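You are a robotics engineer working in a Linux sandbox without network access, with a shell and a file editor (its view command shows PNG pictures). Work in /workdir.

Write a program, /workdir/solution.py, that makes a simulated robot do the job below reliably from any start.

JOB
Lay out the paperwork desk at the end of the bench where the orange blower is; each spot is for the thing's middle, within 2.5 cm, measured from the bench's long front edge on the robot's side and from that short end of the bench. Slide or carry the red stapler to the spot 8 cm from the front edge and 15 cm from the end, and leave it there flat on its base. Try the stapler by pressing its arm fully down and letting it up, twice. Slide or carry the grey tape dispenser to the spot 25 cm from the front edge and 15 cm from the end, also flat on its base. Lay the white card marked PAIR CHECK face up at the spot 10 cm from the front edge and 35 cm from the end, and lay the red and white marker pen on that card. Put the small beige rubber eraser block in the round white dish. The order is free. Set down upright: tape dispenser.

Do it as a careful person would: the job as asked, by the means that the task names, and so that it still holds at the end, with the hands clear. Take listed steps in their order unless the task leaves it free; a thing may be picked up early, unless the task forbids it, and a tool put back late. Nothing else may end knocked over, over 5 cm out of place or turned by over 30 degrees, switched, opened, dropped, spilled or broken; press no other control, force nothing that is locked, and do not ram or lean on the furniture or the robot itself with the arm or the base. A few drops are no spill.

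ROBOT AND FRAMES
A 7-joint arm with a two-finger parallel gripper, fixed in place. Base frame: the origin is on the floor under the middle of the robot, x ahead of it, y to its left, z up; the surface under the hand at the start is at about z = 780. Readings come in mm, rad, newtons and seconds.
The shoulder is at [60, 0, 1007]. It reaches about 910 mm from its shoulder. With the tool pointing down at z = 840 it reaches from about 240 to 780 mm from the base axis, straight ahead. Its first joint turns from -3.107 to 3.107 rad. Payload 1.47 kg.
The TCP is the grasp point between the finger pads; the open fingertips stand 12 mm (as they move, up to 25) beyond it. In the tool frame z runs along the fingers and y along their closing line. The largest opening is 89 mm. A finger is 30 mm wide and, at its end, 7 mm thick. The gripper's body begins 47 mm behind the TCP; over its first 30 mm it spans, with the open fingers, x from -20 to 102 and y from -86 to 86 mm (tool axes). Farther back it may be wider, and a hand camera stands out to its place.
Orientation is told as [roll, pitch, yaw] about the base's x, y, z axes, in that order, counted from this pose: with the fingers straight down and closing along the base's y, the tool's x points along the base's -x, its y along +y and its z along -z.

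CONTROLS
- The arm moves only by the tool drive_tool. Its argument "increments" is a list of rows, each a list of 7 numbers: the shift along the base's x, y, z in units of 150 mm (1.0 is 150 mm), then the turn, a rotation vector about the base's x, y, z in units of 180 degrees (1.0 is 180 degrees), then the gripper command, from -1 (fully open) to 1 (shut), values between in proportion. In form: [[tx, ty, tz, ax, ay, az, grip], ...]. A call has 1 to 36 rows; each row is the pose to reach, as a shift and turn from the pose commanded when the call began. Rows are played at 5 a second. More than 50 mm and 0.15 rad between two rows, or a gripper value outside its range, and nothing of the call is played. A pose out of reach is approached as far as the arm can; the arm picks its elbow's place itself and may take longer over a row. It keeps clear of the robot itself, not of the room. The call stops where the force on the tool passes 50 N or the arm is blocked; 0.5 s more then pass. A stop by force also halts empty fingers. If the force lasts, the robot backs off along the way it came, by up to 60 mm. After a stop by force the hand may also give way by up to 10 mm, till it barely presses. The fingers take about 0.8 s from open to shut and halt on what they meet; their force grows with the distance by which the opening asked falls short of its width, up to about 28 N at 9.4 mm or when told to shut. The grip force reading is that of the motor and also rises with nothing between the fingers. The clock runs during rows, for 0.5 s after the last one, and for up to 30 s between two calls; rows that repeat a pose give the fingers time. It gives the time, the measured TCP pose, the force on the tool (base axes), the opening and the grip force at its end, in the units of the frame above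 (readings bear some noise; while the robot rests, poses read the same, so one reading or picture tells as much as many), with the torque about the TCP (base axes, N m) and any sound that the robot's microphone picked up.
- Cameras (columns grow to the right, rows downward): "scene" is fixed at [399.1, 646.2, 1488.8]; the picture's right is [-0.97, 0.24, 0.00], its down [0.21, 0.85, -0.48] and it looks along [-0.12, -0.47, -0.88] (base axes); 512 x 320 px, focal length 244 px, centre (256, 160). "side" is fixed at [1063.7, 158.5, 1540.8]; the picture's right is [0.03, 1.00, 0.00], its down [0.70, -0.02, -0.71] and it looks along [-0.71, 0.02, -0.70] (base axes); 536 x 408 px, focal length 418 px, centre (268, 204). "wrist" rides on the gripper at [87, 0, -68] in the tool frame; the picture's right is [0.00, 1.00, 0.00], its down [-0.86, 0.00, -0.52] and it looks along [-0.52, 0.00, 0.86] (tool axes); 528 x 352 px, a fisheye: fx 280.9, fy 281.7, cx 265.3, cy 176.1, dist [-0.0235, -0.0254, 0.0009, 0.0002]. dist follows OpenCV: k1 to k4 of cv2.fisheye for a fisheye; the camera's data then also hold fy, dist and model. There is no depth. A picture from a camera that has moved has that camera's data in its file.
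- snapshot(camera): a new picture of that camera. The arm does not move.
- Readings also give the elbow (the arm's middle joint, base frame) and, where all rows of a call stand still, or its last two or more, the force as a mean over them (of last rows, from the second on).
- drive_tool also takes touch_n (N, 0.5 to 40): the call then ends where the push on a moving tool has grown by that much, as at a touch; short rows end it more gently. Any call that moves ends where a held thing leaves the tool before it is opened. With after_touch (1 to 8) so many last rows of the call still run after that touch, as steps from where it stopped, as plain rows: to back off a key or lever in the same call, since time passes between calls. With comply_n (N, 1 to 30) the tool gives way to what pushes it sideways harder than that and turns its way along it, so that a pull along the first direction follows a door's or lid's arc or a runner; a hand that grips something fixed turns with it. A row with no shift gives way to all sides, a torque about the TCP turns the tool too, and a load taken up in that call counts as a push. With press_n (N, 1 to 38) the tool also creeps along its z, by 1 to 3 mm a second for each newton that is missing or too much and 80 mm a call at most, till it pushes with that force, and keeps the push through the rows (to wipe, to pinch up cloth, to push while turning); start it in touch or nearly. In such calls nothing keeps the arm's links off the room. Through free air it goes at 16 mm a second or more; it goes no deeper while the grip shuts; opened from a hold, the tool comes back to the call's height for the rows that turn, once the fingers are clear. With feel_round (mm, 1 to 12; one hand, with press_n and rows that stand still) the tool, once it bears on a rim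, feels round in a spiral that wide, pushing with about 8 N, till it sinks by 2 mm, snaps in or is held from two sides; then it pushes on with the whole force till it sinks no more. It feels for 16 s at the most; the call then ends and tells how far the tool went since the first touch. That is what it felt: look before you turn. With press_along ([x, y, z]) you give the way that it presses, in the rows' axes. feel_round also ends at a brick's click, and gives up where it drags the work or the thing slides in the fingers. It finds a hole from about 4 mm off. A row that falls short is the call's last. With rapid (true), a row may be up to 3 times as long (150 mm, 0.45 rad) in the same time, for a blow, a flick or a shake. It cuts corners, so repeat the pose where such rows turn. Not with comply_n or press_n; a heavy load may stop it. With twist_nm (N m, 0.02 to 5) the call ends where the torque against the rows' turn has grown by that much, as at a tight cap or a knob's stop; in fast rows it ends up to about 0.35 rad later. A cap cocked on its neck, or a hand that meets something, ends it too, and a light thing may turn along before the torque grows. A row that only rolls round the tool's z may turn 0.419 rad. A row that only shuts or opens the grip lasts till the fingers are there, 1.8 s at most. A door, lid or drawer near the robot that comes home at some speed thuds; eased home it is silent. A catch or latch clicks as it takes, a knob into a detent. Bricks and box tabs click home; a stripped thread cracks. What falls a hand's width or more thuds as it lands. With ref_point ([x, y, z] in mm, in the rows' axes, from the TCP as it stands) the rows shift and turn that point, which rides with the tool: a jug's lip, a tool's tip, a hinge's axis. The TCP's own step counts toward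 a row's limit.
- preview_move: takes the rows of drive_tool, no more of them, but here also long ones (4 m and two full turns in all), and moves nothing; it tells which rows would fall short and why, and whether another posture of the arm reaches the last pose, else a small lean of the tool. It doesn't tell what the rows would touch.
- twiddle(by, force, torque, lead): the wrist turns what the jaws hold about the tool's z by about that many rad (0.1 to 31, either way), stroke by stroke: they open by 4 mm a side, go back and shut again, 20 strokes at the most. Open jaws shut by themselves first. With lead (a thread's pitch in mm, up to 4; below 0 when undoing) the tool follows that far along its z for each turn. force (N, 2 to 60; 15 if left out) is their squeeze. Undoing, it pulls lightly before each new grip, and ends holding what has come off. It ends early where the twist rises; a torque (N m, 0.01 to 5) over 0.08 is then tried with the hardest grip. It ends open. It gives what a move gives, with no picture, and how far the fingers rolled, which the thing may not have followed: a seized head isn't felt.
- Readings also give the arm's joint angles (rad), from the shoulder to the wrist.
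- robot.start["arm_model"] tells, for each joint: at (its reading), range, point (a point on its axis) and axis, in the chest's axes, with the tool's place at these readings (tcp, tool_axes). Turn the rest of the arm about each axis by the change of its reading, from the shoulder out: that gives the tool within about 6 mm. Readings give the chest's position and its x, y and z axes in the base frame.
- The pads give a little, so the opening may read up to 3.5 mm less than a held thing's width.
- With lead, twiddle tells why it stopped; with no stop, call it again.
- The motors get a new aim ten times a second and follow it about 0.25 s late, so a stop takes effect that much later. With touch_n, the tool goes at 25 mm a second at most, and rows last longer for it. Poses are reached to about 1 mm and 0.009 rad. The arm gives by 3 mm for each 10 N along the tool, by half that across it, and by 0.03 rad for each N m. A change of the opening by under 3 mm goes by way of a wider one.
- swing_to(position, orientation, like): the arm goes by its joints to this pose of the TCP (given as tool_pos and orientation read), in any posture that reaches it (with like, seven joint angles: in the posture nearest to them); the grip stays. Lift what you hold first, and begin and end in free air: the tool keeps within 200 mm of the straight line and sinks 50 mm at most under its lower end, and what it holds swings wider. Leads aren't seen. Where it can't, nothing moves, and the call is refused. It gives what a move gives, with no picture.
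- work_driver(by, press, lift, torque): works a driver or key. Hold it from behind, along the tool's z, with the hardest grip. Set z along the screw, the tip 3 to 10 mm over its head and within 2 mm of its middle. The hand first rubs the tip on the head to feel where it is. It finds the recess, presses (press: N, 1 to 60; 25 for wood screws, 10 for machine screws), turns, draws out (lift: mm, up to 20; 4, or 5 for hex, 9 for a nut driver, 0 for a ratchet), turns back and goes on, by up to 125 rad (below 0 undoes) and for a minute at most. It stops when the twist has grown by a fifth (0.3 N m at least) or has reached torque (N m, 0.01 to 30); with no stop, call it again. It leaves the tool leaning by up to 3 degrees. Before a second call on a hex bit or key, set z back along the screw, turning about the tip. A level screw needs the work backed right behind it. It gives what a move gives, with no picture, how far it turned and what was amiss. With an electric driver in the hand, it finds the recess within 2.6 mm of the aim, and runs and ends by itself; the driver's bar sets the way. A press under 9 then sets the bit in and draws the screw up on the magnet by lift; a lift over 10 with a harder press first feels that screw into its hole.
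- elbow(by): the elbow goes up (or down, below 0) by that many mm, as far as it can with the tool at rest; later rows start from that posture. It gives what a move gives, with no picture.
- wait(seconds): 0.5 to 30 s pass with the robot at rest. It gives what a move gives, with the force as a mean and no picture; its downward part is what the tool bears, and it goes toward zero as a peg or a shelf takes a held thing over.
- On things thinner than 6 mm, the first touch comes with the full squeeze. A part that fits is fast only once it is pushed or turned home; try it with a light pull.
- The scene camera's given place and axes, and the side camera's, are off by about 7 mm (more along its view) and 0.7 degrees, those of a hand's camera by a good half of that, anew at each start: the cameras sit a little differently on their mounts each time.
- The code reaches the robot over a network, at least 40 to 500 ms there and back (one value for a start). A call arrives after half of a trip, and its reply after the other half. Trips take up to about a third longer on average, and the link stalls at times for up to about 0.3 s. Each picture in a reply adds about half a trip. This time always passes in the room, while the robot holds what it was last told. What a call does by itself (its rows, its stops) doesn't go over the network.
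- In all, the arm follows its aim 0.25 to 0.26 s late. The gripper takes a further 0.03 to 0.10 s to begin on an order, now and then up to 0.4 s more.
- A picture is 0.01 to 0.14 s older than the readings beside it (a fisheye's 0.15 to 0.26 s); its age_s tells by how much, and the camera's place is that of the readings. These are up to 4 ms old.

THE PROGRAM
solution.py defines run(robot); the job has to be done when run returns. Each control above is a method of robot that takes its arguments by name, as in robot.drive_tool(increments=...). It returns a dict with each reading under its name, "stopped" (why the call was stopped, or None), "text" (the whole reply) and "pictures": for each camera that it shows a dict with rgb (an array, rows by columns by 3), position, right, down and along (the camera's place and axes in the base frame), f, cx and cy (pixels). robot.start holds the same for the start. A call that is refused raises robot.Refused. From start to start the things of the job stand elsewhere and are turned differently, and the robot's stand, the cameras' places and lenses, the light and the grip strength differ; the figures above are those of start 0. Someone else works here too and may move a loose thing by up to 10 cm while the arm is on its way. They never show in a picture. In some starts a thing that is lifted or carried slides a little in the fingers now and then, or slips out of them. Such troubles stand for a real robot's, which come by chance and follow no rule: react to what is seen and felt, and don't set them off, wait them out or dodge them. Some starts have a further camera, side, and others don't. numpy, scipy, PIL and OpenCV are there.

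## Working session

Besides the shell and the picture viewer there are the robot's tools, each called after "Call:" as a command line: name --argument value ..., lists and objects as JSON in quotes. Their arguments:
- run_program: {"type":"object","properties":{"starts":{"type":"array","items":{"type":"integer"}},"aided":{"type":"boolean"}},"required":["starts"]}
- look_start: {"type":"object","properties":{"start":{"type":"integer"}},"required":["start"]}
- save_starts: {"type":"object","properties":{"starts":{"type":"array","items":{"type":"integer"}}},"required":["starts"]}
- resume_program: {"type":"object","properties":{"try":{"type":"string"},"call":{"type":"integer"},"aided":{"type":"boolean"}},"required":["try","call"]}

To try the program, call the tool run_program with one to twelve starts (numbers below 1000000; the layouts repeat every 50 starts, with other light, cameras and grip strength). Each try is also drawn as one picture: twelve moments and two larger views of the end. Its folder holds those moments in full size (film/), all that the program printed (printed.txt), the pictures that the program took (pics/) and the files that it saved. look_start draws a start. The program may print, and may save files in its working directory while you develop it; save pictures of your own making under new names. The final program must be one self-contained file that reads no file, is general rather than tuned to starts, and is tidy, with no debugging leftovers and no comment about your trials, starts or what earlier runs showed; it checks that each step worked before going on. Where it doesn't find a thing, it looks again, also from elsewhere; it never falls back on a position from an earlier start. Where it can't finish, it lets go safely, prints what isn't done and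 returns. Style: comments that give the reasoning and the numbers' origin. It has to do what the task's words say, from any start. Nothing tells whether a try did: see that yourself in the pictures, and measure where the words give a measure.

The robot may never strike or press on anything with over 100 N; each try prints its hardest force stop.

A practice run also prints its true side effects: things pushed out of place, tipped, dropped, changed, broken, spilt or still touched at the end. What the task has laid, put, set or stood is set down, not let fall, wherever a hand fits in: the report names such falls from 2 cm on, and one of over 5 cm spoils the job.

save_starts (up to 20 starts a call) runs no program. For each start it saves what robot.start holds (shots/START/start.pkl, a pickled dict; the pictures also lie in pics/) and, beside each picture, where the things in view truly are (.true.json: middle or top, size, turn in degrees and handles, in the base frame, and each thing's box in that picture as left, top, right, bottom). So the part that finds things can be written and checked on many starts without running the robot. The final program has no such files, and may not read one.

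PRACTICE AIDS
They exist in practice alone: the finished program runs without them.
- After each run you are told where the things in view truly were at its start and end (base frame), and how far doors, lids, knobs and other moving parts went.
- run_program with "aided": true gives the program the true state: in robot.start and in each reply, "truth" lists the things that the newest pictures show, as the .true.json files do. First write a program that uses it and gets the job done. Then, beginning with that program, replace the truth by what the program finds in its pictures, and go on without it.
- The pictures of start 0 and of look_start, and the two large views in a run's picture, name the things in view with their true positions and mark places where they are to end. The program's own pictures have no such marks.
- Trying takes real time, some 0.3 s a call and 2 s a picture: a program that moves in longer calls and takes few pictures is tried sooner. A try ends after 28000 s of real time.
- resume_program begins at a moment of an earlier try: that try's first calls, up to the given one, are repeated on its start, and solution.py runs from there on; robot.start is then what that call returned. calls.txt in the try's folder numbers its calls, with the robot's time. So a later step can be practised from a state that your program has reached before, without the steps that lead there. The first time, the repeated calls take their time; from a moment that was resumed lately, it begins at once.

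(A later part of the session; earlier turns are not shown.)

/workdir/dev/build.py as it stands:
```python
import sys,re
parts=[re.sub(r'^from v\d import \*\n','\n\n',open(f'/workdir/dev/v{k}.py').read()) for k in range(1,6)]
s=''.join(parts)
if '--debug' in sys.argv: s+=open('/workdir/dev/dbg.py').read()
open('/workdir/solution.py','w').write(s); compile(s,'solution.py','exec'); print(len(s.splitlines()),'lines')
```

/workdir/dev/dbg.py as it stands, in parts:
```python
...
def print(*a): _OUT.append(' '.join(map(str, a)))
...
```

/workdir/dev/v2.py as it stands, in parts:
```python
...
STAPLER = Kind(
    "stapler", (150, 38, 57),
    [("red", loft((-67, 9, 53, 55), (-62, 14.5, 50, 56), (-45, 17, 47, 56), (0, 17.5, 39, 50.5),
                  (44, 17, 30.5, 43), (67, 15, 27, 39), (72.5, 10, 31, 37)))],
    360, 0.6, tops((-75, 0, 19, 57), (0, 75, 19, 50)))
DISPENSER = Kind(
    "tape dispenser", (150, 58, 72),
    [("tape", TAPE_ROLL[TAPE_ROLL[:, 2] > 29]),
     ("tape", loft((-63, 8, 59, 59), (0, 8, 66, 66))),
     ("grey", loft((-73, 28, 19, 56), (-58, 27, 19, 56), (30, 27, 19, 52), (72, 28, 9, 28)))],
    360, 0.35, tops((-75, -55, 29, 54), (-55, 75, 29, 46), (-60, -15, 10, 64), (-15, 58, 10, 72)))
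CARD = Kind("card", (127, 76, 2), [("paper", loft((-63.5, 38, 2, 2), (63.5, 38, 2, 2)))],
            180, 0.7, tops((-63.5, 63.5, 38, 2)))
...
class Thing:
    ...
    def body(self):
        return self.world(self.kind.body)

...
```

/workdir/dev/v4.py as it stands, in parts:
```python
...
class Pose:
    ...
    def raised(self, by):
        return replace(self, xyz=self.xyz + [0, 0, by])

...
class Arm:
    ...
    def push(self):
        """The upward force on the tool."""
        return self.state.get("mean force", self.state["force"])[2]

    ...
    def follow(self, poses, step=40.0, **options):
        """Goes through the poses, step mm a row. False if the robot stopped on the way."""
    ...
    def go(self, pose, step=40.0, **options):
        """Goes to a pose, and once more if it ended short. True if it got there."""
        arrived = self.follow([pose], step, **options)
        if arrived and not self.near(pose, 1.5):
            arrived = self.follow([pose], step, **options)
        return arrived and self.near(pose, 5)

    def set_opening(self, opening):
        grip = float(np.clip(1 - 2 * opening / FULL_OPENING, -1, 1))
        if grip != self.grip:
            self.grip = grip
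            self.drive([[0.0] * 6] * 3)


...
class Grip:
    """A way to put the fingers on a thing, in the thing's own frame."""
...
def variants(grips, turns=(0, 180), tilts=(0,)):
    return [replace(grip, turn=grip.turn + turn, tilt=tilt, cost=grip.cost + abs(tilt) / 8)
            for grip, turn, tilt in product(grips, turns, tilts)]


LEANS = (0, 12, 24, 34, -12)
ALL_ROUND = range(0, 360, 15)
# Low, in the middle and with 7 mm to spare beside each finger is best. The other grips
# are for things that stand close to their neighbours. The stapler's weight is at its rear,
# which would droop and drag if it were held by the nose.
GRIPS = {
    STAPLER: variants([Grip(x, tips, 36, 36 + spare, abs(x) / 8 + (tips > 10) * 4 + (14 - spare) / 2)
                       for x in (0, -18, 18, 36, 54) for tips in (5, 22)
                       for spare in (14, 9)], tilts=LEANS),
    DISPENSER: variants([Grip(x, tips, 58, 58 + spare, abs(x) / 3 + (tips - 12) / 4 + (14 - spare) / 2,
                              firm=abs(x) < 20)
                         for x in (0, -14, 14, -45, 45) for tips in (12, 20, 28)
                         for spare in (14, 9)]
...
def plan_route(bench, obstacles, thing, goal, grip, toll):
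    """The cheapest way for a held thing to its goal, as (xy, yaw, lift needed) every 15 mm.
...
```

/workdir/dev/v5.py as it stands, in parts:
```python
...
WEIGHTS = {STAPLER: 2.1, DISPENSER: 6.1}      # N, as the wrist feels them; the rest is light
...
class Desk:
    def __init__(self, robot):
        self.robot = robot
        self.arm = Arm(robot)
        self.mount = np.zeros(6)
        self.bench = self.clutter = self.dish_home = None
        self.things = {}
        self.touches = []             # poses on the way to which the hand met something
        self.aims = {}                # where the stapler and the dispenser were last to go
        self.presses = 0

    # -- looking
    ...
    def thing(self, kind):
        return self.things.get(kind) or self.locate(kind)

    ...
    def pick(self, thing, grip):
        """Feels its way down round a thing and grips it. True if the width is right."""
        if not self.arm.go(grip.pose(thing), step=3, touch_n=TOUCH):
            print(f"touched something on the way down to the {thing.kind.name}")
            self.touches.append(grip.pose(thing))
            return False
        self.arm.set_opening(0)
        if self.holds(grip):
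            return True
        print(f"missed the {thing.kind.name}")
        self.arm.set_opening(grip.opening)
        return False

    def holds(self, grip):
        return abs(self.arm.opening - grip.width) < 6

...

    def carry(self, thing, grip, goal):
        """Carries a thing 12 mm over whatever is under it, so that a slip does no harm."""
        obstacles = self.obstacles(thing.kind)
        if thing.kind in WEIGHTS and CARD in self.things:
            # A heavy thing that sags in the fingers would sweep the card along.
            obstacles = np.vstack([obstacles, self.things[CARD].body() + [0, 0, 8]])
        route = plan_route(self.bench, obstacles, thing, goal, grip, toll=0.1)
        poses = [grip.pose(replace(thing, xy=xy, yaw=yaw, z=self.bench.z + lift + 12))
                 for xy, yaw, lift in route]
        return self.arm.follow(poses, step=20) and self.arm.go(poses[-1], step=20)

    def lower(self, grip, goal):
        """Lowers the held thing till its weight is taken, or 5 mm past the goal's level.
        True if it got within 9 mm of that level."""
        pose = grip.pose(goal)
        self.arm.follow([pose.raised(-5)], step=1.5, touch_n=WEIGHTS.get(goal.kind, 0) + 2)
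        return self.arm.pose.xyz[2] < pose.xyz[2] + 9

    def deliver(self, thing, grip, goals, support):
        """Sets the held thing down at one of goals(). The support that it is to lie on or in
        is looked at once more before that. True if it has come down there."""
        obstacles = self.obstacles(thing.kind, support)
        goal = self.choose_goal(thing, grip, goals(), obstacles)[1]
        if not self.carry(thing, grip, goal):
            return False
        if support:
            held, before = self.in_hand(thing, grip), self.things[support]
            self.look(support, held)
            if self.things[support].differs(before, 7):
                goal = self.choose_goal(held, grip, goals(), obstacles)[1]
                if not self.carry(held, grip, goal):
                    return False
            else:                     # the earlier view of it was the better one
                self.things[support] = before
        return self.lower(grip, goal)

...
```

```bash
cd /workdir/dev; for r in ../runs/01[2-8]*; do grep -A5 "approach ('tape disp.*tilt=[-1-9]" $r/dbg.txt | grep "approach\|h[4-9][0-9]\..*w\(5\|1\|2\)" | cut -c1-130|head -4; done | head -20
python - <<'E'
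s=open('v4.py').read()
a=s.index("# Low, in the middle and with 7 mm"); b=s.index("    DISPENSER: variants(")
s=s[:a]+'''# Low, in the middle and with 7 mm to spare beside each finger is best. The other grips
# are for things that stand close to their neighbours.
GRIPS = {
    # Leaning fingers would meet the stapler's thin base at one point and let it swivel,
    # so they take it higher up, by its arm.
    STAPLER: [grip for x in (0, -18, 18, -36, 36, 54) for spare in (14, 9)
              for tips, tilts in ((5, (0,)), (22, LEANS))
              for grip in variants([Grip(x, tips, 36, 36 + spare,
                                         abs(x) / 8 + (tips - 5) / 4 + (14 - spare) / 2)], tilts=tilts)],
'''+s[b:]
open('v4.py','w').write(s)
s=open('v5.py').read()
a=s.index("    def carry(self"); b=s.index("    def deliver(self")
s=s[:a]+'''    def carry(self, thing, grip, goal):
        """Carries a thing 12 mm over whatever is under it, so that a slip does no harm. A
        heavy one is weighed every 120 mm: if it has sagged on to the bench, it is held higher."""
        obstacles, weight = self.obstacles(thing.kind), WEIGHTS.get(thing.kind)
        if weight and CARD in self.things:        # sagging, it would sweep the card along
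            obstacles = np.vstack([obstacles, self.things[CARD].body() + [0, 0, 16]])
        route = plan_route(self.bench, obstacles, thing, goal, grip, toll=0.1)
        poses = [grip.pose(replace(thing, xy=xy, yaw=yaw, z=self.bench.z + lift + 12))
                 for xy, yaw, lift in route]
        stage = 8 if weight else len(poses)
        for first in range(0, len(poses), stage):
            if not self.arm.follow([p.raised(self.sag) for p in poses[first:first + stage]], step=20):
                return False
            if weight and -self.arm.push() < 0.7 * weight:
                print(f"the {thing.kind.name} sags in the fingers")
                self.sag = min(self.sag + 12, 24)
        return self.arm.go(poses[-1].raised(self.sag), step=20)

    def lower(self, grip, goal):
        """Lowers the held thing till its weight is taken, or 5 mm past the goal's level.
        True if it got within 9 mm of that level."""
        pose = grip.pose(goal)
        self.arm.follow([pose.raised(-5)], step=1.5, touch_n=WEIGHTS.get(goal.kind, 0) + 2)
        return self.arm.pose.xyz[2] < pose.xyz[2] + self.sag + 9

'''+s[b:]
s=s.replace("""        self.arm.set_opening(0)
        if self.holds(grip):
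""","""        self.arm.set_opening(0)
        self.sag = 0
        if self.holds(grip):
""")
s=s.replace("""        self.presses = 0
""","""        self.sag = 0                  # by how much the held thing may have slid down
        self.presses = 0
""")
open('v5.py','w').write(s)
E
python build.py --debug
```

```text
   approach ('tape dispenser', 'x=-45 tips=28 width=58 opening=67 cost=26 turn=-540 tilt=34 y=0 firm=0', 'clear', 3.9)
   approach ('tape dispenser', 'x=-45 tips=12 width=58 opening=72 cost=19 turn=-540 tilt=34 y=0 firm=0', 'clear', 1.7)
   approach ('tape dispenser', 'x=-14 tips=20 width=58 opening=72 cost=11 turn=-540 tilt=34 y=0 firm=1', 'clear', 1.3)
      #180 t396 drive r3 uv[713, 226] h46.5 rpy[0, 34, 135] w58.3 F[0.04, 0.05, -0.05] j3 -0.9   
   approach ('tape dispenser', 'x=0 tips=12 width=58 opening=72 cost=2 turn=-540 tilt=12 y=0 firm=1', 'clear', 15.5)
      #87 t198 drive r36 uv[266, 110] h48.0 rpy[0, 12, 142] w58.1 F[-0.06, 0.17, -6.23] j3 1.6   
      #88 t206 drive r36 uv[250, 126] h49.2 rpy[0, 12, -75] w58.1 F[0.56, 0.43, -6.33] j3 1.2   
      #89 t209 drive r14 uv[164, 254] h48.3 rpy[0, 12, -75] w58.1 F[0.14, 0.1, -6.39] j3 0.8   
   approach ('tape dispenser', 'x=14 tips=12 width=58 opening=67 cost=9 turn=-360 tilt=12 y=0 firm=1', 'clear', -1.7)
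   approach ('tape dispenser', 'x=14 tips=28 width=58 opening=72 cost=10 turn=-360 tilt=12 y=0 firm=1', 'clear', 71.6)
      #220 t532 drive r3 uv[700, 127] h53.1 rpy[0, 12, -45] w57.8 F[-1.15, -0.16, 1.39] j3 0.2   
      #221 t540 drive r36 uv[318, 190] h64.1 rpy[0, 12, -46] w57.8 F[-0.51, 0.34, -5.84] j3 0.5   
   approach ('tape dispenser', 'x=28 tips=57 width=19 opening=34 cost=8 turn=-540 tilt=12 y=0 firm=0', 'clear', 6.7)
      #41 t104 drive r3 uv[689, 210] h84.5 rpy[0, 12, 135] w19.0 F[-0.51, -0.08, 0.2] j3 -0.2   
      #42 t106 drive r4 uv[689, 211] h96.1 rpy[0, 12, 135] w19.0 F[-0.23, -0.09, -6.07] j3 -0.2   
      #43 t107 drive r3 uv[689, 210] h97.4 rpy[0, 12, 135] w19.0 F[0.12, -0.17, -6.01] j3 -0.2   
   approach ('tape dispenser', 'x=28 tips=57 width=19 opening=34 cost=8 turn=-540 tilt=12 y=0 firm=0', 'clear', 5.8)
      #69 t163 drive r3 uv[763, 226] h84.4 rpy[0, 12, 135] w18.9 F[0.43, 0.05, 0.14] j3 -0.1   
      #70 t166 drive r9 uv[782, 153] h95.3 rpy[0, 12, 135] w18.9 F[-0.2, -0.13, -6.11] j3 -0.1   
      #71 t167 drive r3 uv[782, 154] h96.8 rpy[0, 12, 135] w18.9 F[0.04, -0.23, -6.28] j3 -0.1   
1695 linesgrep: ../runs/012_start0/dbg.txt: No such file or directory
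```

Call:
run_program --starts '[161,124,62,226,114,119]' --aided true

```text
start 161: the program ran to its end; ended at 384 s after 179 calls; force stops 0; side effects: none; picture: runs/020_start161/film.png
truly, at the start (base frame, mm): stapler middle [600.0, 186.0, 796.0], turned -45.0 degrees; bench end top [325.0, 340.0, 780.0], turned -45.0 degrees; stapler arm middle [601.0, 185.0, 821.0], turned to -0.0 degrees (shut 0.0, open 9.0); tape dispenser middle [657.0, -58.0, 816.0], turned -45.0 degrees; check card middle [523.0, 156.0, 781.0], turned -45.0 degrees; marker pen middle [465.0, 290.0, 789.0], turned 120.0 degrees; crepe eraser middle [358.0, 274.0, 788.0], turned 80.0 degrees; dip dish top [333.0, 419.0, 788.0], turned -27.0 degrees; parcel scale tare button middle [554.0, 314.0, 799.0], slid to -0.0 (shut 0.0, open 2.0); ankle strap middle [678.0, 238.0, 843.0]; dipping dish middle [333.0, 419.0, 803.0], turned -27.0 degrees; left party shoe middle [705.0, 302.0, 834.0], turned -41.0 degrees; parcel scale middle [576.0, 414.0, 789.0], turned -45.0 degrees; silver right shoe ankle chain middle [721.0, 224.0, 827.0], turned to 0.0 degrees (shut -70.0, open 70.0); ankle strap middle [740.0, 170.0, 841.0]; right party shoe middle [775.0, 231.0, 834.0], turned -48.0 degrees
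truly, at the end (base frame, mm): stapler middle [197.0, 340.0, 796.0], turned -46.0 degrees; bench end top [325.0, 340.0, 780.0], turned -45.0 degrees; stapler arm middle [198.0, 339.0, 821.0], turned to -0.0 degrees (shut 0.0, open 9.0); tape dispenser middle [314.0, 475.0, 816.0], turned -15.0 degrees; check card middle [354.0, 214.0, 781.0], turned -46.0 degrees; marker pen middle [353.0, 216.0, 791.0], turned 134.0 degrees; crepe eraser middle [343.0, 386.0, 796.0], turned 73.0 degrees; dip dish top [343.0, 382.0, 788.0], turned -28.0 degrees; dipping dish middle [343.0, 382.0, 803.0], turned -28.0 degrees; parcel scale tare button middle [554.0, 314.0, 799.0], slid to -0.0 (shut 0.0, open 2.0); blower switch middle [480.0, 566.0, 836.0], turned to -12.0 degrees (shut -12.0, open 12.0); heat dial middle [426.0, 617.0, 840.0], turned to -45.0 degrees (shut -45.0, open 45.0); parcel scale middle [576.0, 414.0, 789.0], turned -45.0 degrees; short end of the ankle strap middle [629.0, 235.0, 866.0]; blower head middle [514.0, 656.0, 945.0], turned to -0.0 degrees (shut -30.0, open 25.0); hot-air blower middle [491.0, 633.0, 872.0], turned -45.0 degrees
truly, parts that move: stapler arm turns from 0 (shut) to 9 (open) degrees: -0 at the start, -0 to 9 on the way, -0 at the end; parcel scale tare button slides from 0 (shut) to 2 (open) mm: -0 at the start, -0 to -0 on the way, -0 at the end; silver right shoe ankle chain turns from -70 (shut) to 70 (open) degrees: 0 at the start, 0 to 0 on the way, 0 at the end; heat dial turns from -45 (shut) to 45 (open) degrees: -45 at the start, -45 to -45 on the way, -45 at the end; blower switch turns from -12 (shut) to 12 (open) degrees: -12 at the start, -12 to -12 on the way, -12 at the end; blower head turns from -30 (shut)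 to 25 (open) degrees: -0 at the start, -0 to -0 on the way, -0 at the end; silver left shoe ankle chain turns from -70 (shut) to 70 (open) degrees: 0 at the start, 0 to 0 on the way, 0 at the end
erase tape stapl stapl card card card pen <the desk is laid out> | STOPs 0
off: [1, 15, 1] pen 2 eraser 4 dish 38
cpu 25 pictures 44

start 124: the program ran to its end; ended at 470 s after 185 calls; force stops 0; side effects: none; picture: runs/020_start124/film.png
truly, at the start (base frame, mm): stapler middle [646.0, 66.0, 796.0], turned -45.0 degrees; bench end top [325.0, 340.0, 780.0], turned -45.0 degrees; stapler arm middle [647.0, 65.0, 821.0], turned to -0.0 degrees (shut 0.0, open 9.0); tape dispenser middle [635.0, -31.0, 816.0], turned -45.0 degrees; check card middle [523.0, 156.0, 781.0], turned -45.0 degrees; marker pen middle [425.0, 278.0, 789.0], turned -43.0 degrees; crepe eraser middle [330.0, 284.0, 788.0], turned -38.0 degrees; dip dish top [281.0, 523.0, 788.0], turned 38.0 degrees; short end of the ankle strap middle [629.0, 235.0, 866.0]; short end of the ankle strap middle [693.0, 173.0, 866.0]; ankle strap middle [678.0, 238.0, 843.0]; ankle strap middle [740.0, 170.0, 841.0]; silver left shoe ankle chain middle [698.0, 248.0, 827.0], turned to 0.0 degrees (shut -70.0, open 70.0); parcel scale tare button middle [554.0, 314.0, 799.0], slid to -0.0 (shut 0.0, open 2.0); silver right shoe ankle chain middle [721.0, 224.0, 827.0], turned to 0.0 degrees (shut -70.0, open 70.0); left party shoe middle [705.0, 302.0, 834.0], turned -41.0 degrees
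truly, at the end (base frame, mm): stapler middle [197.0, 340.0, 796.0], turned -45.0 degrees; bench end top [325.0, 340.0, 780.0], turned -45.0 degrees; stapler arm middle [198.0, 339.0, 821.0], turned to -0.0 degrees (shut 0.0, open 9.0); tape dispenser middle [317.0, 460.0, 816.0], turned -5.0 degrees; check card middle [357.0, 213.0, 781.0], turned -41.0 degrees; marker pen middle [360.0, 212.0, 791.0], turned -41.0 degrees; crepe eraser middle [271.0, 552.0, 796.0], turned -46.0 degrees; dip dish top [272.0, 551.0, 788.0], turned 38.0 degrees; dipping dish middle [272.0, 551.0, 803.0], turned 38.0 degrees; heat dial middle [426.0, 617.0, 840.0], turned to -45.0 degrees (shut -45.0, open 45.0); blower switch middle [480.0, 566.0, 836.0], turned to -12.0 degrees (shut -12.0, open 12.0); blower head middle [514.0, 656.0, 945.0], turned to -0.0 degrees (shut -30.0, open 25.0); hot-air blower middle [491.0, 633.0, 872.0], turned -45.0 degrees; parcel scale middle [576.0, 414.0, 789.0], turned -45.0 degrees; parcel scale tare button middle [554.0, 314.0, 799.0], slid to -0.0 (shut 0.0, open 2.0)
truly, parts that move: stapler arm turns from 0 (shut) to 9 (open) degrees: -0 at the start, -0 to 9 on the way, -0 at the end; silver left shoe ankle chain turns from -70 (shut) to 70 (open) degrees: 0 at the start, 0 to 0 on the way, 0 at the end; parcel scale tare button slides from 0 (shut) to 2 (open) mm: -0 at the start, -0 to -0 on the way, -0 at the end; silver right shoe ankle chain turns from -70 (shut) to 70 (open) degrees: 0 at the start, 0 to 0 on the way, 0 at the end; heat dial turns from -45 (shut) to 45 (open) degrees: -45 at the start, -45 to -45 on the way, -45 at the end; blower switch turns from -12 (shut) to 12 (open) degrees: -12 at the start, -12 to -12 on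 the way, -12 at the end; blower head turns from -30 (shut) to 25 (open) degrees: -0 at the start, -0 to -0 on the way, -0 at the end
erase tape stapl stapl card card card pen <the desk is laid out> | STOPs 0
off: [1, 1, 4] pen 3 eraser 1 dish 29
cpu 23 pictures 44

start 62: the program ran to its end; ended at 416 s after 198 calls; force stops 0; side effects: none; picture: runs/020_start62/film.png
truly, at the start (base frame, mm): stapler middle [655.0, 9.0, 796.0], turned -45.0 degrees; bench end top [396.0, 340.0, 780.0], turned -45.0 degrees; stapler arm middle [656.0, 8.0, 821.0], turned to -0.0 degrees (shut 0.0, open 9.0); tape dispenser middle [723.0, 70.0, 816.0], turned -45.0 degrees; check card middle [546.0, 187.0, 781.0], turned -45.0 degrees; marker pen middle [453.0, 384.0, 789.0], turned -135.0 degrees; crepe eraser middle [462.0, 296.0, 788.0], turned -17.0 degrees; dip dish top [430.0, 543.0, 788.0], turned 52.0 degrees; short end of the ankle strap middle [700.0, 235.0, 866.0]
truly, at the end (base frame, mm): stapler middle [268.0, 339.0, 796.0], turned -45.0 degrees; bench end top [396.0, 340.0, 780.0], turned -45.0 degrees; stapler arm middle [269.0, 338.0, 821.0], turned to -0.0 degrees (shut 0.0, open 9.0); tape dispenser middle [386.0, 455.0, 816.0], turned -55.0 degrees; check card middle [426.0, 213.0, 781.0], turned -47.0 degrees; marker pen middle [425.0, 214.0, 791.0], turned 134.0 degrees; crepe eraser middle [427.0, 541.0, 796.0], turned 15.0 degrees; dip dish top [430.0, 542.0, 788.0], turned 52.0 degrees; dipping dish middle [430.0, 542.0, 803.0], turned 52.0 degrees; heat dial middle [497.0, 618.0, 840.0], turned to -45.0 degrees (shut -45.0, open 45.0); blower switch middle [551.0, 566.0, 836.0], turned to -12.0 degrees (shut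 -12.0, open 12.0); blower head middle [585.0, 656.0, 945.0], turned to -0.0 degrees (shut -30.0, open 25.0); hot-air blower middle [562.0, 633.0, 872.0], turned -45.0 degrees; parcel scale middle [647.0, 414.0, 789.0], turned -45.0 degrees; parcel scale tare button middle [625.0, 314.0, 799.0], slid to -0.0 (shut 0.0, open 2.0); short end of the ankle strap middle [700.0, 235.0, 866.0]
truly, parts that move: stapler arm turns from 0 (shut) to 9 (open) degrees: -0 at the start, -0 to 9 on the way, -0 at the end; heat dial turns from -45 (shut) to 45 (open) degrees: -45 at the start, -45 to -45 on the way, -45 at the end; parcel scale tare button slides from 0 (shut) to 2 (open) mm: -0 at the start, -0 to -0 on the way, -0 at the end; silver right shoe ankle chain turns from -70 (shut) to 70 (open) degrees: 0 at the start, 0 to 0 on the way, 0 at the end; silver left shoe ankle chain turns from -70 (shut) to 70 (open) degrees: 0 at the start, 0 to 0 on the way, 0 at the end; blower head turns from -30 (shut) to 25 (open) degrees: -0 at the start, -0 to -0 on the way, -0 at the end; blower switch turns from -12 (shut) to 12 (open) degrees: -12 at the start, -12 to -12 on the way, -12 at the end
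erase tape <the tape dispenser slipped out of the fingers> tape stapl stapl stapl card card pen NF[35]pen NF[37]pen pen <the desk is laid out> | STOPs 1
off: [1, 6, 2] pen 1 eraser 3 dish 1
cpu 30 pictures 49

start 226: the program ran to its end; ended at 416 s after 167 calls; force stops 0; side effects: none; picture: runs/020_start226/film.png
truly, at the start (base frame, mm): stapler middle [660.0, 115.0, 796.0], turned -45.0 degrees; bench end top [325.0, 339.0, 780.0], turned -45.0 degrees; stapler arm middle [661.0, 114.0, 821.0], turned to -0.0 degrees (shut 0.0, open 9.0); tape dispenser middle [653.0, -41.0, 816.0], turned -45.0 degrees; check card middle [486.0, 166.0, 781.0], turned -45.0 degrees; marker pen middle [445.0, 304.0, 789.0], turned -45.0 degrees; crepe eraser middle [335.0, 395.0, 788.0], turned 29.0 degrees; dip dish top [258.0, 523.0, 788.0], turned 82.0 degrees; dipping dish middle [258.0, 523.0, 803.0], turned 82.0 degrees; heat dial middle [426.0, 617.0, 840.0], turned to -45.0 degrees (shut -45.0, open 45.0); blower switch middle [480.0, 565.0, 836.0], turned to -12.0 degrees (shut -12.0, open 12.0); blower head middle [514.0, 656.0, 945.0], turned to -0.0 degrees (shut -30.0, open 25.0)
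truly, at the end (base frame, mm): stapler middle [199.0, 340.0, 796.0], turned -45.0 degrees; bench end top [325.0, 339.0, 780.0], turned -45.0 degrees; stapler arm middle [200.0, 339.0, 821.0], turned to -0.0 degrees (shut 0.0, open 9.0); tape dispenser middle [327.0, 451.0, 816.0], turned 75.0 degrees; check card middle [354.0, 216.0, 781.0], turned -44.0 degrees; marker pen middle [354.0, 213.0, 791.0], turned -44.0 degrees; crepe eraser middle [260.0, 522.0, 796.0], turned 30.0 degrees; dip dish top [258.0, 522.0, 788.0], turned 82.0 degrees; dipping dish middle [258.0, 522.0, 803.0], turned 82.0 degrees; heat dial middle [426.0, 617.0, 840.0], turned to -45.0 degrees (shut -45.0, open 45.0); blower switch middle [480.0, 565.0, 836.0], turned to -12.0 degrees (shut -12.0, open 12.0); blower head middle [514.0, 656.0, 945.0], turned to -0.0 degrees (shut -30.0, open 25.0); hot-air blower middle [491.0, 633.0, 872.0], turned -45.0 degrees; parcel scale middle [576.0, 414.0, 789.0], turned -45.0 degrees; parcel scale tare button middle [554.0, 314.0, 799.0], slid to -0.0 (shut 0.0, open 2.0)
truly, parts that move: stapler arm turns from 0 (shut) to 9 (open) degrees: -0 at the start, -0 to 9 on the way, -0 at the end; heat dial turns from -45 (shut) to 45 (open) degrees: -45 at the start, -45 to -45 on the way, -45 at the end; blower switch turns from -12 (shut) to 12 (open) degrees: -12 at the start, -12 to -12 on the way, -12 at the end; blower head turns from -30 (shut) to 25 (open) degrees: -0 at the start, -0 to -0 on the way, -0 at the end; parcel scale tare button slides from 0 (shut) to 2 (open) mm: -0 at the start, -0 to -0 on the way, -0 at the end; silver left shoe ankle chain turns from -70 (shut) to 70 (open) degrees: 0 at the start, 0 to 0 on the way, 0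 at the end; silver right shoe ankle chain turns from -70 (shut) to 70 (open) degrees: 0 at the start, 0 to 0 on the way, 0 at the end
erase tape stapl stapl stapl stapl card card pen <the desk is laid out> | STOPs 0
off: [2, 12, 4] pen 3 eraser 2 dish 1
cpu 30 pictures 42

start 114: the program ran to its end; ended at 588 s after 264 calls; force stops 0; side effects: none; picture: runs/020_start114/film.png
truly, at the start (base frame, mm): stapler middle [484.0, 35.0, 796.0], turned -45.0 degrees; bench end top [325.0, 340.0, 780.0], turned -45.0 degrees; stapler arm middle [485.0, 34.0, 821.0], turned to -0.0 degrees (shut 0.0, open 9.0); tape dispenser middle [690.0, 2.0, 816.0], turned -45.0 degrees; check card middle [587.0, 119.0, 781.0], turned -45.0 degrees; marker pen middle [445.0, 304.0, 789.0], turned -45.0 degrees; crepe eraser middle [445.0, 474.0, 788.0], turned -45.0 degrees; dip dish top [310.0, 453.0, 788.0], turned 23.0 degrees; parcel scale tare button middle [554.0, 314.0, 799.0], slid to -0.0 (shut 0.0, open 2.0); dipping dish middle [310.0, 453.0, 803.0], turned 23.0 degrees; ankle strap middle [678.0, 238.0, 843.0]; parcel scale middle [576.0, 414.0, 789.0], turned -45.0 degrees
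truly, at the end (base frame, mm): stapler middle [197.0, 340.0, 796.0], turned -45.0 degrees; bench end top [325.0, 340.0, 780.0], turned -45.0 degrees; stapler arm middle [198.0, 339.0, 821.0], turned to -0.0 degrees (shut 0.0, open 9.0); tape dispenser middle [332.0, 475.0, 816.0], turned -45.0 degrees; check card middle [357.0, 215.0, 781.0], turned -46.0 degrees; marker pen middle [355.0, 214.0, 791.0], turned -46.0 degrees; crepe eraser middle [415.0, 469.0, 788.0], turned -44.0 degrees; dip dish top [277.0, 422.0, 788.0], turned 22.0 degrees; blower switch middle [480.0, 566.0, 836.0], turned to -12.0 degrees (shut -12.0, open 12.0); dipping dish middle [277.0, 422.0, 803.0], turned 22.0 degrees; heat dial middle [426.0, 617.0, 840.0], turned to -45.0 degrees (shut -45.0, open 45.0); blower head middle [514.0, 656.0, 945.0], turned to -0.0 degrees (shut -30.0, open 25.0); parcel scale middle [576.0, 414.0, 789.0], turned -45.0 degrees; parcel scale tare button middle [554.0, 314.0, 799.0], slid to -0.0 (shut 0.0, open 2.0); hot-air blower middle [491.0, 633.0, 872.0], turned -45.0 degrees; short end of the ankle strap middle [629.0, 235.0, 866.0]
truly, parts that move: stapler arm turns from 0 (shut) to 9 (open) degrees: -0 at the start, -0 to 9 on the way, -0 at the end; parcel scale tare button slides from 0 (shut) to 2 (open) mm: -0 at the start, -0 to -0 on the way, -0 at the end; heat dial turns from -45 (shut) to 45 (open) degrees: -45 at the start, -45 to -45 on the way, -45 at the end; blower switch turns from -12 (shut) to 12 (open) degrees: -12 at the start, -12 to -12 on the way, -12 at the end; blower head turns from -30 (shut) to 25 (open) degrees: -0 at the start, -0 to -0 on the way, -0 at the end; silver left shoe ankle chain turns from -70 (shut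) to 70 (open) degrees: 0 at the start, 0 to 0 on the way, 0 at the end; silver right shoe ankle chain turns from -70 (shut) to 70 (open) degrees: 0 at the start, 0 to 0 on the way, 0 at the end; top drawer slides from 0 (shut) to 315 (open) mm: 0 at the start, 0 to 0 on the way, 0 at the end
erase erase erase erase erase tape stapl stapl dish card card pen erase <there is no room for the hand at the eraser> erase <there is no room for the hand at the eraser> <not done: put the eraser in the dish> | STOPs 0
off: [1, 20, 4] pen 2 eraser 146 dish 45
cpu 45 pictures 69

start 119: the program ran to its end; ended at 384 s after 190 calls; force stops 0; side effects: none; picture: runs/020_start119/film.png
truly, at the start (base frame, mm): stapler middle [575.0, -53.0, 796.0], turned -45.0 degrees; bench end top [325.0, 340.0, 780.0], turned -45.0 degrees; stapler arm middle [576.0, -54.0, 821.0], turned to -0.0 degrees (shut 0.0, open 9.0); tape dispenser middle [687.0, 7.0, 816.0], turned -45.0 degrees; check card middle [566.0, 109.0, 781.0], turned -45.0 degrees; marker pen middle [445.0, 304.0, 789.0], turned -45.0 degrees; crepe eraser middle [384.0, 491.0, 788.0], turned -71.0 degrees; dip dish top [298.0, 435.0, 788.0], turned 140.0 degrees; dipping dish middle [298.0, 435.0, 803.0], turned 140.0 degrees; parcel scale tare button middle [554.0, 314.0, 799.0], slid to -0.0 (shut 0.0, open 2.0); short end of the ankle strap middle [629.0, 235.0, 866.0]; parcel scale middle [576.0, 414.0, 789.0], turned -45.0 degrees; blower switch middle [480.0, 566.0, 836.0], turned to -12.0 degrees (shut -12.0, open 12.0); ankle strap middle [678.0, 238.0, 843.0]; short end of the ankle strap middle [693.0, 173.0, 866.0]; left party shoe middle [705.0, 302.0, 834.0], turned -41.0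 degrees
truly, at the end (base frame, mm): stapler middle [208.0, 331.0, 796.0], turned -45.0 degrees; bench end top [325.0, 340.0, 780.0], turned -45.0 degrees; stapler arm middle [209.0, 330.0, 821.0], turned to -0.0 degrees (shut 0.0, open 9.0); tape dispenser middle [328.0, 465.0, 816.0], turned -45.0 degrees; check card middle [355.0, 215.0, 781.0], turned -49.0 degrees; marker pen middle [354.0, 212.0, 791.0], turned -49.0 degrees; crepe eraser middle [266.0, 405.0, 796.0], turned -77.0 degrees; dip dish top [267.0, 406.0, 788.0], turned 139.0 degrees; dipping dish middle [267.0, 406.0, 803.0], turned 139.0 degrees; heat dial middle [426.0, 617.0, 840.0], turned to -45.0 degrees (shut -45.0, open 45.0); blower switch middle [480.0, 566.0, 836.0], turned to -12.0 degrees (shut -12.0, open 12.0); parcel scale tare button middle [554.0, 314.0, 799.0], slid to -0.0 (shut 0.0, open 2.0); parcel scale middle [576.0, 414.0, 789.0], turned -45.0 degrees; blower head middle [514.0, 656.0, 945.0], turned to -0.0 degrees (shut -30.0, open 25.0); hot-air blower middle [491.0, 633.0, 872.0], turned -45.0 degrees; short end of the ankle strap middle [629.0, 235.0, 866.0]
truly, parts that move: stapler arm turns from 0 (shut) to 9 (open) degrees: -0 at the start, -0 to 9 on the way, -0 at the end; parcel scale tare button slides from 0 (shut) to 2 (open) mm: -0 at the start, -0 to -0 on the way, -0 at the end; blower switch turns from -12 (shut) to 12 (open) degrees: -12 at the start, -12 to -12 on the way, -12 at the end; heat dial turns from -45 (shut) to 45 (open) degrees: -45 at the start, -45 to -45 on the way, -45 at the end; blower head turns from -30 (shut) to 25 (open) degrees: -0 at the start, -0 to -0 on the way, -0 at the end; silver left shoe ankle chain turns from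 -70 (shut) to 70 (open) degrees: 0 at the start, 0 to 0 on the way, 0 at the end; silver right shoe ankle chain turns from -70 (shut) to 70 (open) degrees: 0 at the start, 0 to 0 on the way, 0 at the end; top drawer slides from 0 (shut) to 315 (open) mm: 0 at the start, 0 to 0 on the way, 0 at the end
erase tape stapl <the stapler sags in the fingers> stapl card card card pen <the desk is laid out> | STOPs 0
off: [14, 11, 3] pen 3 eraser 1 dish 42
cpu 24 pictures 45
```

```bash
cd /workdir; grep -n "" runs/020_start114/dbg.txt | awk '/tape dispenser on its/{exit} {print}' | cut -c1-170 | grep -v " r3 \| r4 " | grep -v "h1[5-9][0-9]\.\|h[23][0-9][0-9]\." | head -90; echo; grep -n "" runs/020_start62/dbg.txt | grep -B8 -A6 "STOP" | cut -c1-220;  grep -n "" runs/020_start62/dbg.txt | awk '/lay the pen/{f=1} f' | cut -c1-170 | grep -v " r3 \| r4 "| head -50
```

```text
10:    fit[6] eraser [231, 350] yaw135 s0.95 err [ 0.1 -0.5] -0 z8
11:    fit[6] dish [150, 239] yaw0 s0.95 err [-1.3 -0.9] 0 z23
12:    fit[6] stapler [570, 68] yaw-45 s0.98 err [-0.1 -0.5] 0 z16
13:    fit[6] tape dispenser [737, 190] yaw-45 s0.70 err [-1.6 -0. ] -0 z36
14:    fit[6] card [582, 200] yaw135 s1.00 err [-0.9  0.1] 0 z1
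15:    fit[6] marker pen [350, 231] yaw-45 s0.88 err [0.1 1.3] -0 z9
16:about to put the eraser in the dish
17:   choose_shove ('eraser', 0)
19:    fit[7] eraser [232, 351] yaw135 s0.95 err [ 0.7 -0.6] 0 z8
22:      #21 t50 drive r23 uv[257, 351] h56.9 rpy[0, 12, -45] w50.0 F[0.35, 0.13, 0.06] j3 0.3 {'touch_n': 2.5}  
23:    fit[8] eraser [233, 351] yaw135 s0.96 err [ 1.4 -1.2] 0 z8
24:   approach ('eraser', 'x=-16 tips=3 width=40 opening=50 cost=6 turn=-180 tilt=12 y=0 firm=0', 'clear', 5.6)
25:      #23 t54 drive r12 uv[250, 351] h30.7 rpy[0, 12, -44] w50.0 F[0.28, 0.04, 0.18] j3 0.3 {'touch_n': 2.5}  
27:   free_place ('eraser', [214, 326])
28:      #25 t57 drive r6 uv[234, 326] h41.4 rpy[0, 12, -44] w40.1 F[0.06, 0.07, -0.55] j3 0.4   
30:      #27 t61 drive r14 uv[233, 326] h30.8 rpy[0, 12, -44] w40.1 F[0.5, 1.0, 0.6] j3 0.4 {'touch_n': 2} TOUCH 
34:    fit[9] eraser [214, 326] yaw135 s0.95 err [ 0.7 -0.1] 0 z8
35:about to put the eraser in the dish
36:   choose_shove ('eraser', 0)
38:    fit[10] eraser [214, 326] yaw135 s0.92 err [ 0.6 -0.2] 0 z8
41:      #36 t82 drive r27 uv[258, 327] h59.4 rpy[0, 36, -45] w50.2 F[-0.37, 0.05, 0.02] j3 0.5 {'touch_n': 2.5}  
42:    fit[11] eraser [214, 326] yaw135 s0.96 err [ 1.  -0.6] 0 z8
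43:   approach ('eraser', 'x=-16 tips=3 width=40 opening=50 cost=8 turn=-180 tilt=36 y=0 firm=0', 'clear', 12.0)
44:      #38 t86 drive r14 uv[237, 326] h31.3 rpy[0, 36, -45] w50.2 F[-0.15, -0.1, -0.24] j3 0.5 {'touch_n': 2.5}  
46:   free_place ('eraser', [185, 334])
47:      #40 t90 drive r7 uv[208, 334] h43.4 rpy[0, 36, -45] w40.0 F[0.13, 0.28, -0.19] j3 0.5   
49:      #42 t94 drive r14 uv[208, 334] h31.6 rpy[0, 36, -45] w40.0 F[-0.4, -0.2, -0.4] j3 0.5 {'touch_n': 2} TOUCH 
53:    fit[12] eraser [184, 334] yaw136 s0.92 err [ 0.1 -0.8] -0 z8
54:about to put the eraser in the dish
55:   choose_shove ('eraser', 0)
57:    fit[13] eraser [184, 333] yaw137 s0.91 err [-0.2 -1.3] 1 z8
60:      #51 t118 drive r28 uv[186, 305] h58.5 rpy[0, 36, -133] w66.4 F[0.03, 0.23, 0.19] j3 2.8 {'touch_n': 2.5}  
62:    fit[14] eraser [185, 333] yaw136 s0.96 err [-0.1 -1.6] -0 z8
63:   approach ('eraser', 'x=0 tips=3 width=56 opening=66 cost=8 turn=-270 tilt=36 y=0 firm=0', 'clear', 5.5)
64:      #54 t124 drive r14 uv[184, 326] h29.9 rpy[0, 36, -133] w66.4 F[-0.13, 0.16, -0.3] j3 2.9 {'touch_n': 2.5}  
66:   free_place ('eraser', [213, 325])
67:      #56 t128 drive r6 uv[213, 319] h41.3 rpy[0, 36, -133] w56.6 F[-0.27, 0.17, -0.37] j3 2.9   
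69:      #58 t132 drive r14 uv[214, 319] h29.9 rpy[0, 36, -133] w56.6 F[-1.1, 0.7, -0.2] j3 2.9 {'touch_n': 2} TOUCH 
73:    fit[15] eraser [214, 326] yaw137 s0.91 err [ 0.5 -0.2] 1 z8
74:about to put the eraser in the dish
75:   choose_shove ('eraser', 0)
77:    fit[16] eraser [214, 326] yaw136 s0.94 err [ 0.6 -0. ] 0 z8
80:      #67 t156 drive r27 uv[257, 327] h60.2 rpy[0, 36, -44] w50.1 F[-0.24, -0.07, -0.27] j3 0.3 {'touch_n': 2.5}  
81:    fit[17] eraser [214, 326] yaw136 s0.94 err [ 1.  -0.4] 0 z8
82:   approach ('eraser', 'x=-16 tips=3 width=40 opening=50 cost=8 turn=-180 tilt=36 y=0 firm=0', 'clear', 11.3)
83:      #69 t160 drive r14 uv[238, 327] h31.5 rpy[0, 36, -44] w50.1 F[0.2, -0.1, -0.14] j3 0.3 {'touch_n': 2.5}  
85:   free_place ('eraser', [186, 334])
86:      #71 t164 drive r6 uv[209, 335] h42.9 rpy[0, 36, -44] w40.0 F[0.24, 0.21, -0.38] j3 0.3   
88:      #73 t168 drive r14 uv[208, 334] h31.5 rpy[0, 36, -44] w40.0 F[-0.5, -0.1, -0.4] j3 0.3 {'touch_n': 2} TOUCH 
92:    fit[18] eraser [184, 334] yaw136 s0.91 err [ 0.1 -0.4] -0 z8
93:about to put the eraser in the dish
94:   choose_shove ('eraser', 0)
96:    fit[19] eraser [184, 334] yaw136 s0.93 err [-0.1 -0.7] 0 z8
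99:      #82 t192 drive r28 uv[184, 307] h57.8 rpy[0, 36, -134] w66.1 F[-0.01, -0.2, 0.21] j3 2.7 {'touch_n': 2.5}  
100:    fit[20] eraser [184, 333] yaw136 s0.96 err [-0.4 -1.1] -0 z8
101:   approach ('eraser', 'x=0 tips=3 width=56 opening=66 cost=8 turn=-270 tilt=36 y=0 firm=0', 'clear', 5.6)
102:      #84 t196 drive r14 uv[185, 328] h29.3 rpy[0, 36, -134] w66.1 F[-0.08, -0.02, 0.34] j3 2.8 {'touch_n': 2.5}  
104:   free_place ('eraser', [214, 326])
105:      #86 t200 drive r6 uv[214, 321] h41.9 rpy[0, 36, -134] w56.2 F[-0.07, -0.19, -0.53] j3 2.8   
107:      #88 t204 drive r14 uv[214, 320] h29.6 rpy[0, 36, -134] w56.2 F[0.8, 0.3, 0.3] j3 2.8 {'touch_n': 2} TOUCH 
111:    fit[21] eraser [215, 325] yaw136 s0.91 err [ 0.5 -1.3] 0 z8

41:    fit[11] tape dispenser [663, 210] yaw-45 s0.84 err [-2.2 -0.3] -0 z36
42:      #37 t94 drive r3 uv[652, 210] h160.9 rpy[0, 24, 135] w33.5 F[0.09, 0.08, 0.0] j3 -0.3   
43:      #38 t96 drive r6 uv[671, 210] h161.1 rpy[0, 12, 135] w33.5 F[-0.04, 0.2, 0.26] j3 -0.2   
44:      #39 t99 drive r12 uv[682, 210] h115.2 rpy[0, 12, 135] w33.5 F[0.33, 0.22, -0.27] j3 -0.2 {'touch_n': 2.5}  
45:    fit[12] tape dispenser [664, 211] yaw-45 s0.84 err [-0.6 -1. ] 0 z36
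46:   approach ('tape dispenser', 'x=28 tips=57 width=19 opening=34 cost=16 turn=-540 tilt=12 y=0 firm=1', 'clear', 9.8)
47:      #41 t102 drive r12 uv[688, 211] h86.4 rpy[0, 12, 135] w33.5 F[-0.09, -0.16, -0.02] j3 -0.2 {'touch_n': 2.5}  
48:      #42 t104 drive r3 uv[688, 212] h86.7 rpy[0, 12, 135] w18.6 F[1.77, 0.22, -0.36] j3 -0.2   
49:      #43 t107 drive r14 uv[568, 196] h114.9 rpy[0, 12, 135] w0.2 F[-0.2, 0.9, 0.5] j3 -0.2  STOP stopped in row 12: the held thing left the tool; the commanded pose is now the measured one 
50:the tape dispenser slipped out of the fingers
51:      #44 t108 drive r4 uv[559, 195] h162.2 rpy[0, 12, 135] w0.2 F[0.0, -0.07, 0.5] j3 -0.2   
52:      #45 t110 drive r3 uv[559, 195] h161.3 rpy[0, 12, 135] w88.7 F[-0.03, -0.07, -0.15] j3 -0.2   
53:    fit[13] tape dispenser [601, 200] yaw139 s0.66 err [-9.   6.5] 180 z36
54:about to stand the tape dispenser on its spot
55:   arrange ([154, 244], -55, 'dish', [122, 338], 'home', [122, 338], 'gap', 13)
179:about to lay the pen on the card
180:   choose_shove ('marker pen', 60)
181:      #154 t326 drive r13 uv[283, 338] h161.1 rpy[0, -12, 134] w88.9 F[0.09, 0.13, 0.01] j3 0.2   
182:    fit[34] marker pen [251, 242] yaw-136 s0.92 err [-0.4 -0.6] -1 z9
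185:      #158 t336 drive r23 uv[260, 337] h60.7 rpy[0, -12, 135] w0.0 F[0.03, -0.17, -0.3] j3 0.2 {'touch_n': 2.5}  
186:    NOT FOUND[35] marker pen
187:      #160 t338 drive r7 uv[282, 338] h161.4 rpy[0, -12, 135] w0.0 F[0.38, -0.13, 0.67] j3 0.2   
190:    fit[36] marker pen [251, 242] yaw-136 s0.92 err [ 0.  -0.7] -1 z9
193:      #166 t351 drive r23 uv[261, 337] h62.0 rpy[1, -12, 134] w0.0 F[-0.08, 0.03, 0.45] j3 0.2 {'touch_n': 2.5}  
194:    NOT FOUND[37] marker pen
195:   approach ('marker pen', 'x=-96 tips=3 width=0 opening=0 cost=2 turn=-450 tilt=-12 y=0 firm=1', 'clear', 11.1)
196:      #168 t354 drive r13 uv[255, 337] h30.8 rpy[0, -12, 135] w0.0 F[0.1, 0.11, -0.15] j3 0.2 {'touch_n': 2.5}  
197:      #169 t358 drive r18 uv[254, 275] h31.3 rpy[0, -12, 135] w0.0 F[0.1, 0.6, 0.0] j3 0.2 {'touch_n': 4} TOUCH 
198:      #170 t360 drive r8 uv[282, 275] h161.0 rpy[0, -12, 135] w0.0 F[-0.38, 0.07, 0.3] j3 0.2   
200:    fit[38] marker pen [248, 192] yaw-137 s0.93 err [-1.  -1.1] -1 z9
201:about to lay the pen on the card
202:   choose_shove ('marker pen', 0)
203:      #173 t368 drive r23 uv[247, 177] h161.2 rpy[0, 0, -137] w88.9 F[0.22, 0.21, 0.06] j3 0.4   
204:    fit[39] marker pen [249, 193] yaw-137 s0.94 err [ 0.2 -0.6] -1 z9
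207:      #177 t378 drive r23 uv[249, 178] h59.7 rpy[0, 0, -136] w33.7 F[0.1, 0.49, -0.17] j3 0.3 {'touch_n': 2.5}  
208:    fit[40] marker pen [250, 193] yaw-137 s0.91 err [ 0.6 -1.5] -1 z9
209:   approach ('marker pen', 'x=15 tips=2 width=16 opening=34 cost=3 turn=-360 tilt=0 y=0 firm=1', 'clear', 8.8)
210:      #179 t381 drive r13 uv[249, 179] h28.7 rpy[0, 0, -137] w33.7 F[0.05, -0.02, 0.2] j3 0.3 {'touch_n': 2.5}  
212:      #181 t390 drive r33 uv[337, 102] h40.0 rpy[0, 0, 133] w20.2 F[0.07, 0.14, -0.29] j3 0.2   
214:    fit[41] card [352, 102] yaw133 s0.70 err [-1.2 -0. ] 0 z1
215:      #184 t394 drive r12 uv[337, 102] h31.0 rpy[-1, 0, 133] w20.2 F[-0.2, 0.6, 0.0] j3 0.2 {'touch_n': 2} TOUCH 
217:      #186 t397 drive r8 uv[337, 102] h161.5 rpy[0, 0, 133] w23.8 F[-0.23, -0.38, 0.2] j3 0.2   
219:    fit[42] marker pen [351, 101] yaw134 s0.72 err [-1.7 -1.3] -0 z11
220:      #189 t406 drive r27 uv[339, 62] h197.1 rpy[0, 30, -153] w88.4 F[-0.1, 0.23, -0.13] j3 -0.1   
221:    fit[43] stapler [138, 80] yaw136 s1.00 err [-10.6  10. ] -179 z16
222:    fit[43] marker pen [352, 100] yaw134 s0.75 err [-1.2 -2.4] 0 z11
223:    fit[44] card [352, 102] yaw133 s0.91 err [-1.  -0.4] 0 z1
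224:      #192 t410 drive r11 uv[144, 37] h198.9 rpy[0, 30, -127] w88.4 F[0.13, 0.16, -0.28] j3 0.1   
225:    fit[45] stapler [152, 79] yaw-45 s1.00 err [-0.6 -0.5] -0 z16
226:      #194 t413 drive r10 uv[157, 204] h198.5 rpy[0, 30, -130] w88.4 F[0.06, 0.19, 0.08] j3 0.1   
227:    fit[46] tape dispenser [152, 244] yaw-55 s0.80 err [-1.8 -0.1] 0 z36
228:      #196 t415 drive r7 uv[128, 296] h198.2 rpy[0, 30, -129] w88.4 F[-0.01, 0.31, 0.02] j3 0.1   
229:    fit[47] dish [123, 337] yaw0 s1.00 err [-0.7 -0.8] 0 z23
230:    fit[48] eraser [121, 334] yaw14 s0.91 err [-0.7 -0.6] -1 z16
231:the desk is laid out
```

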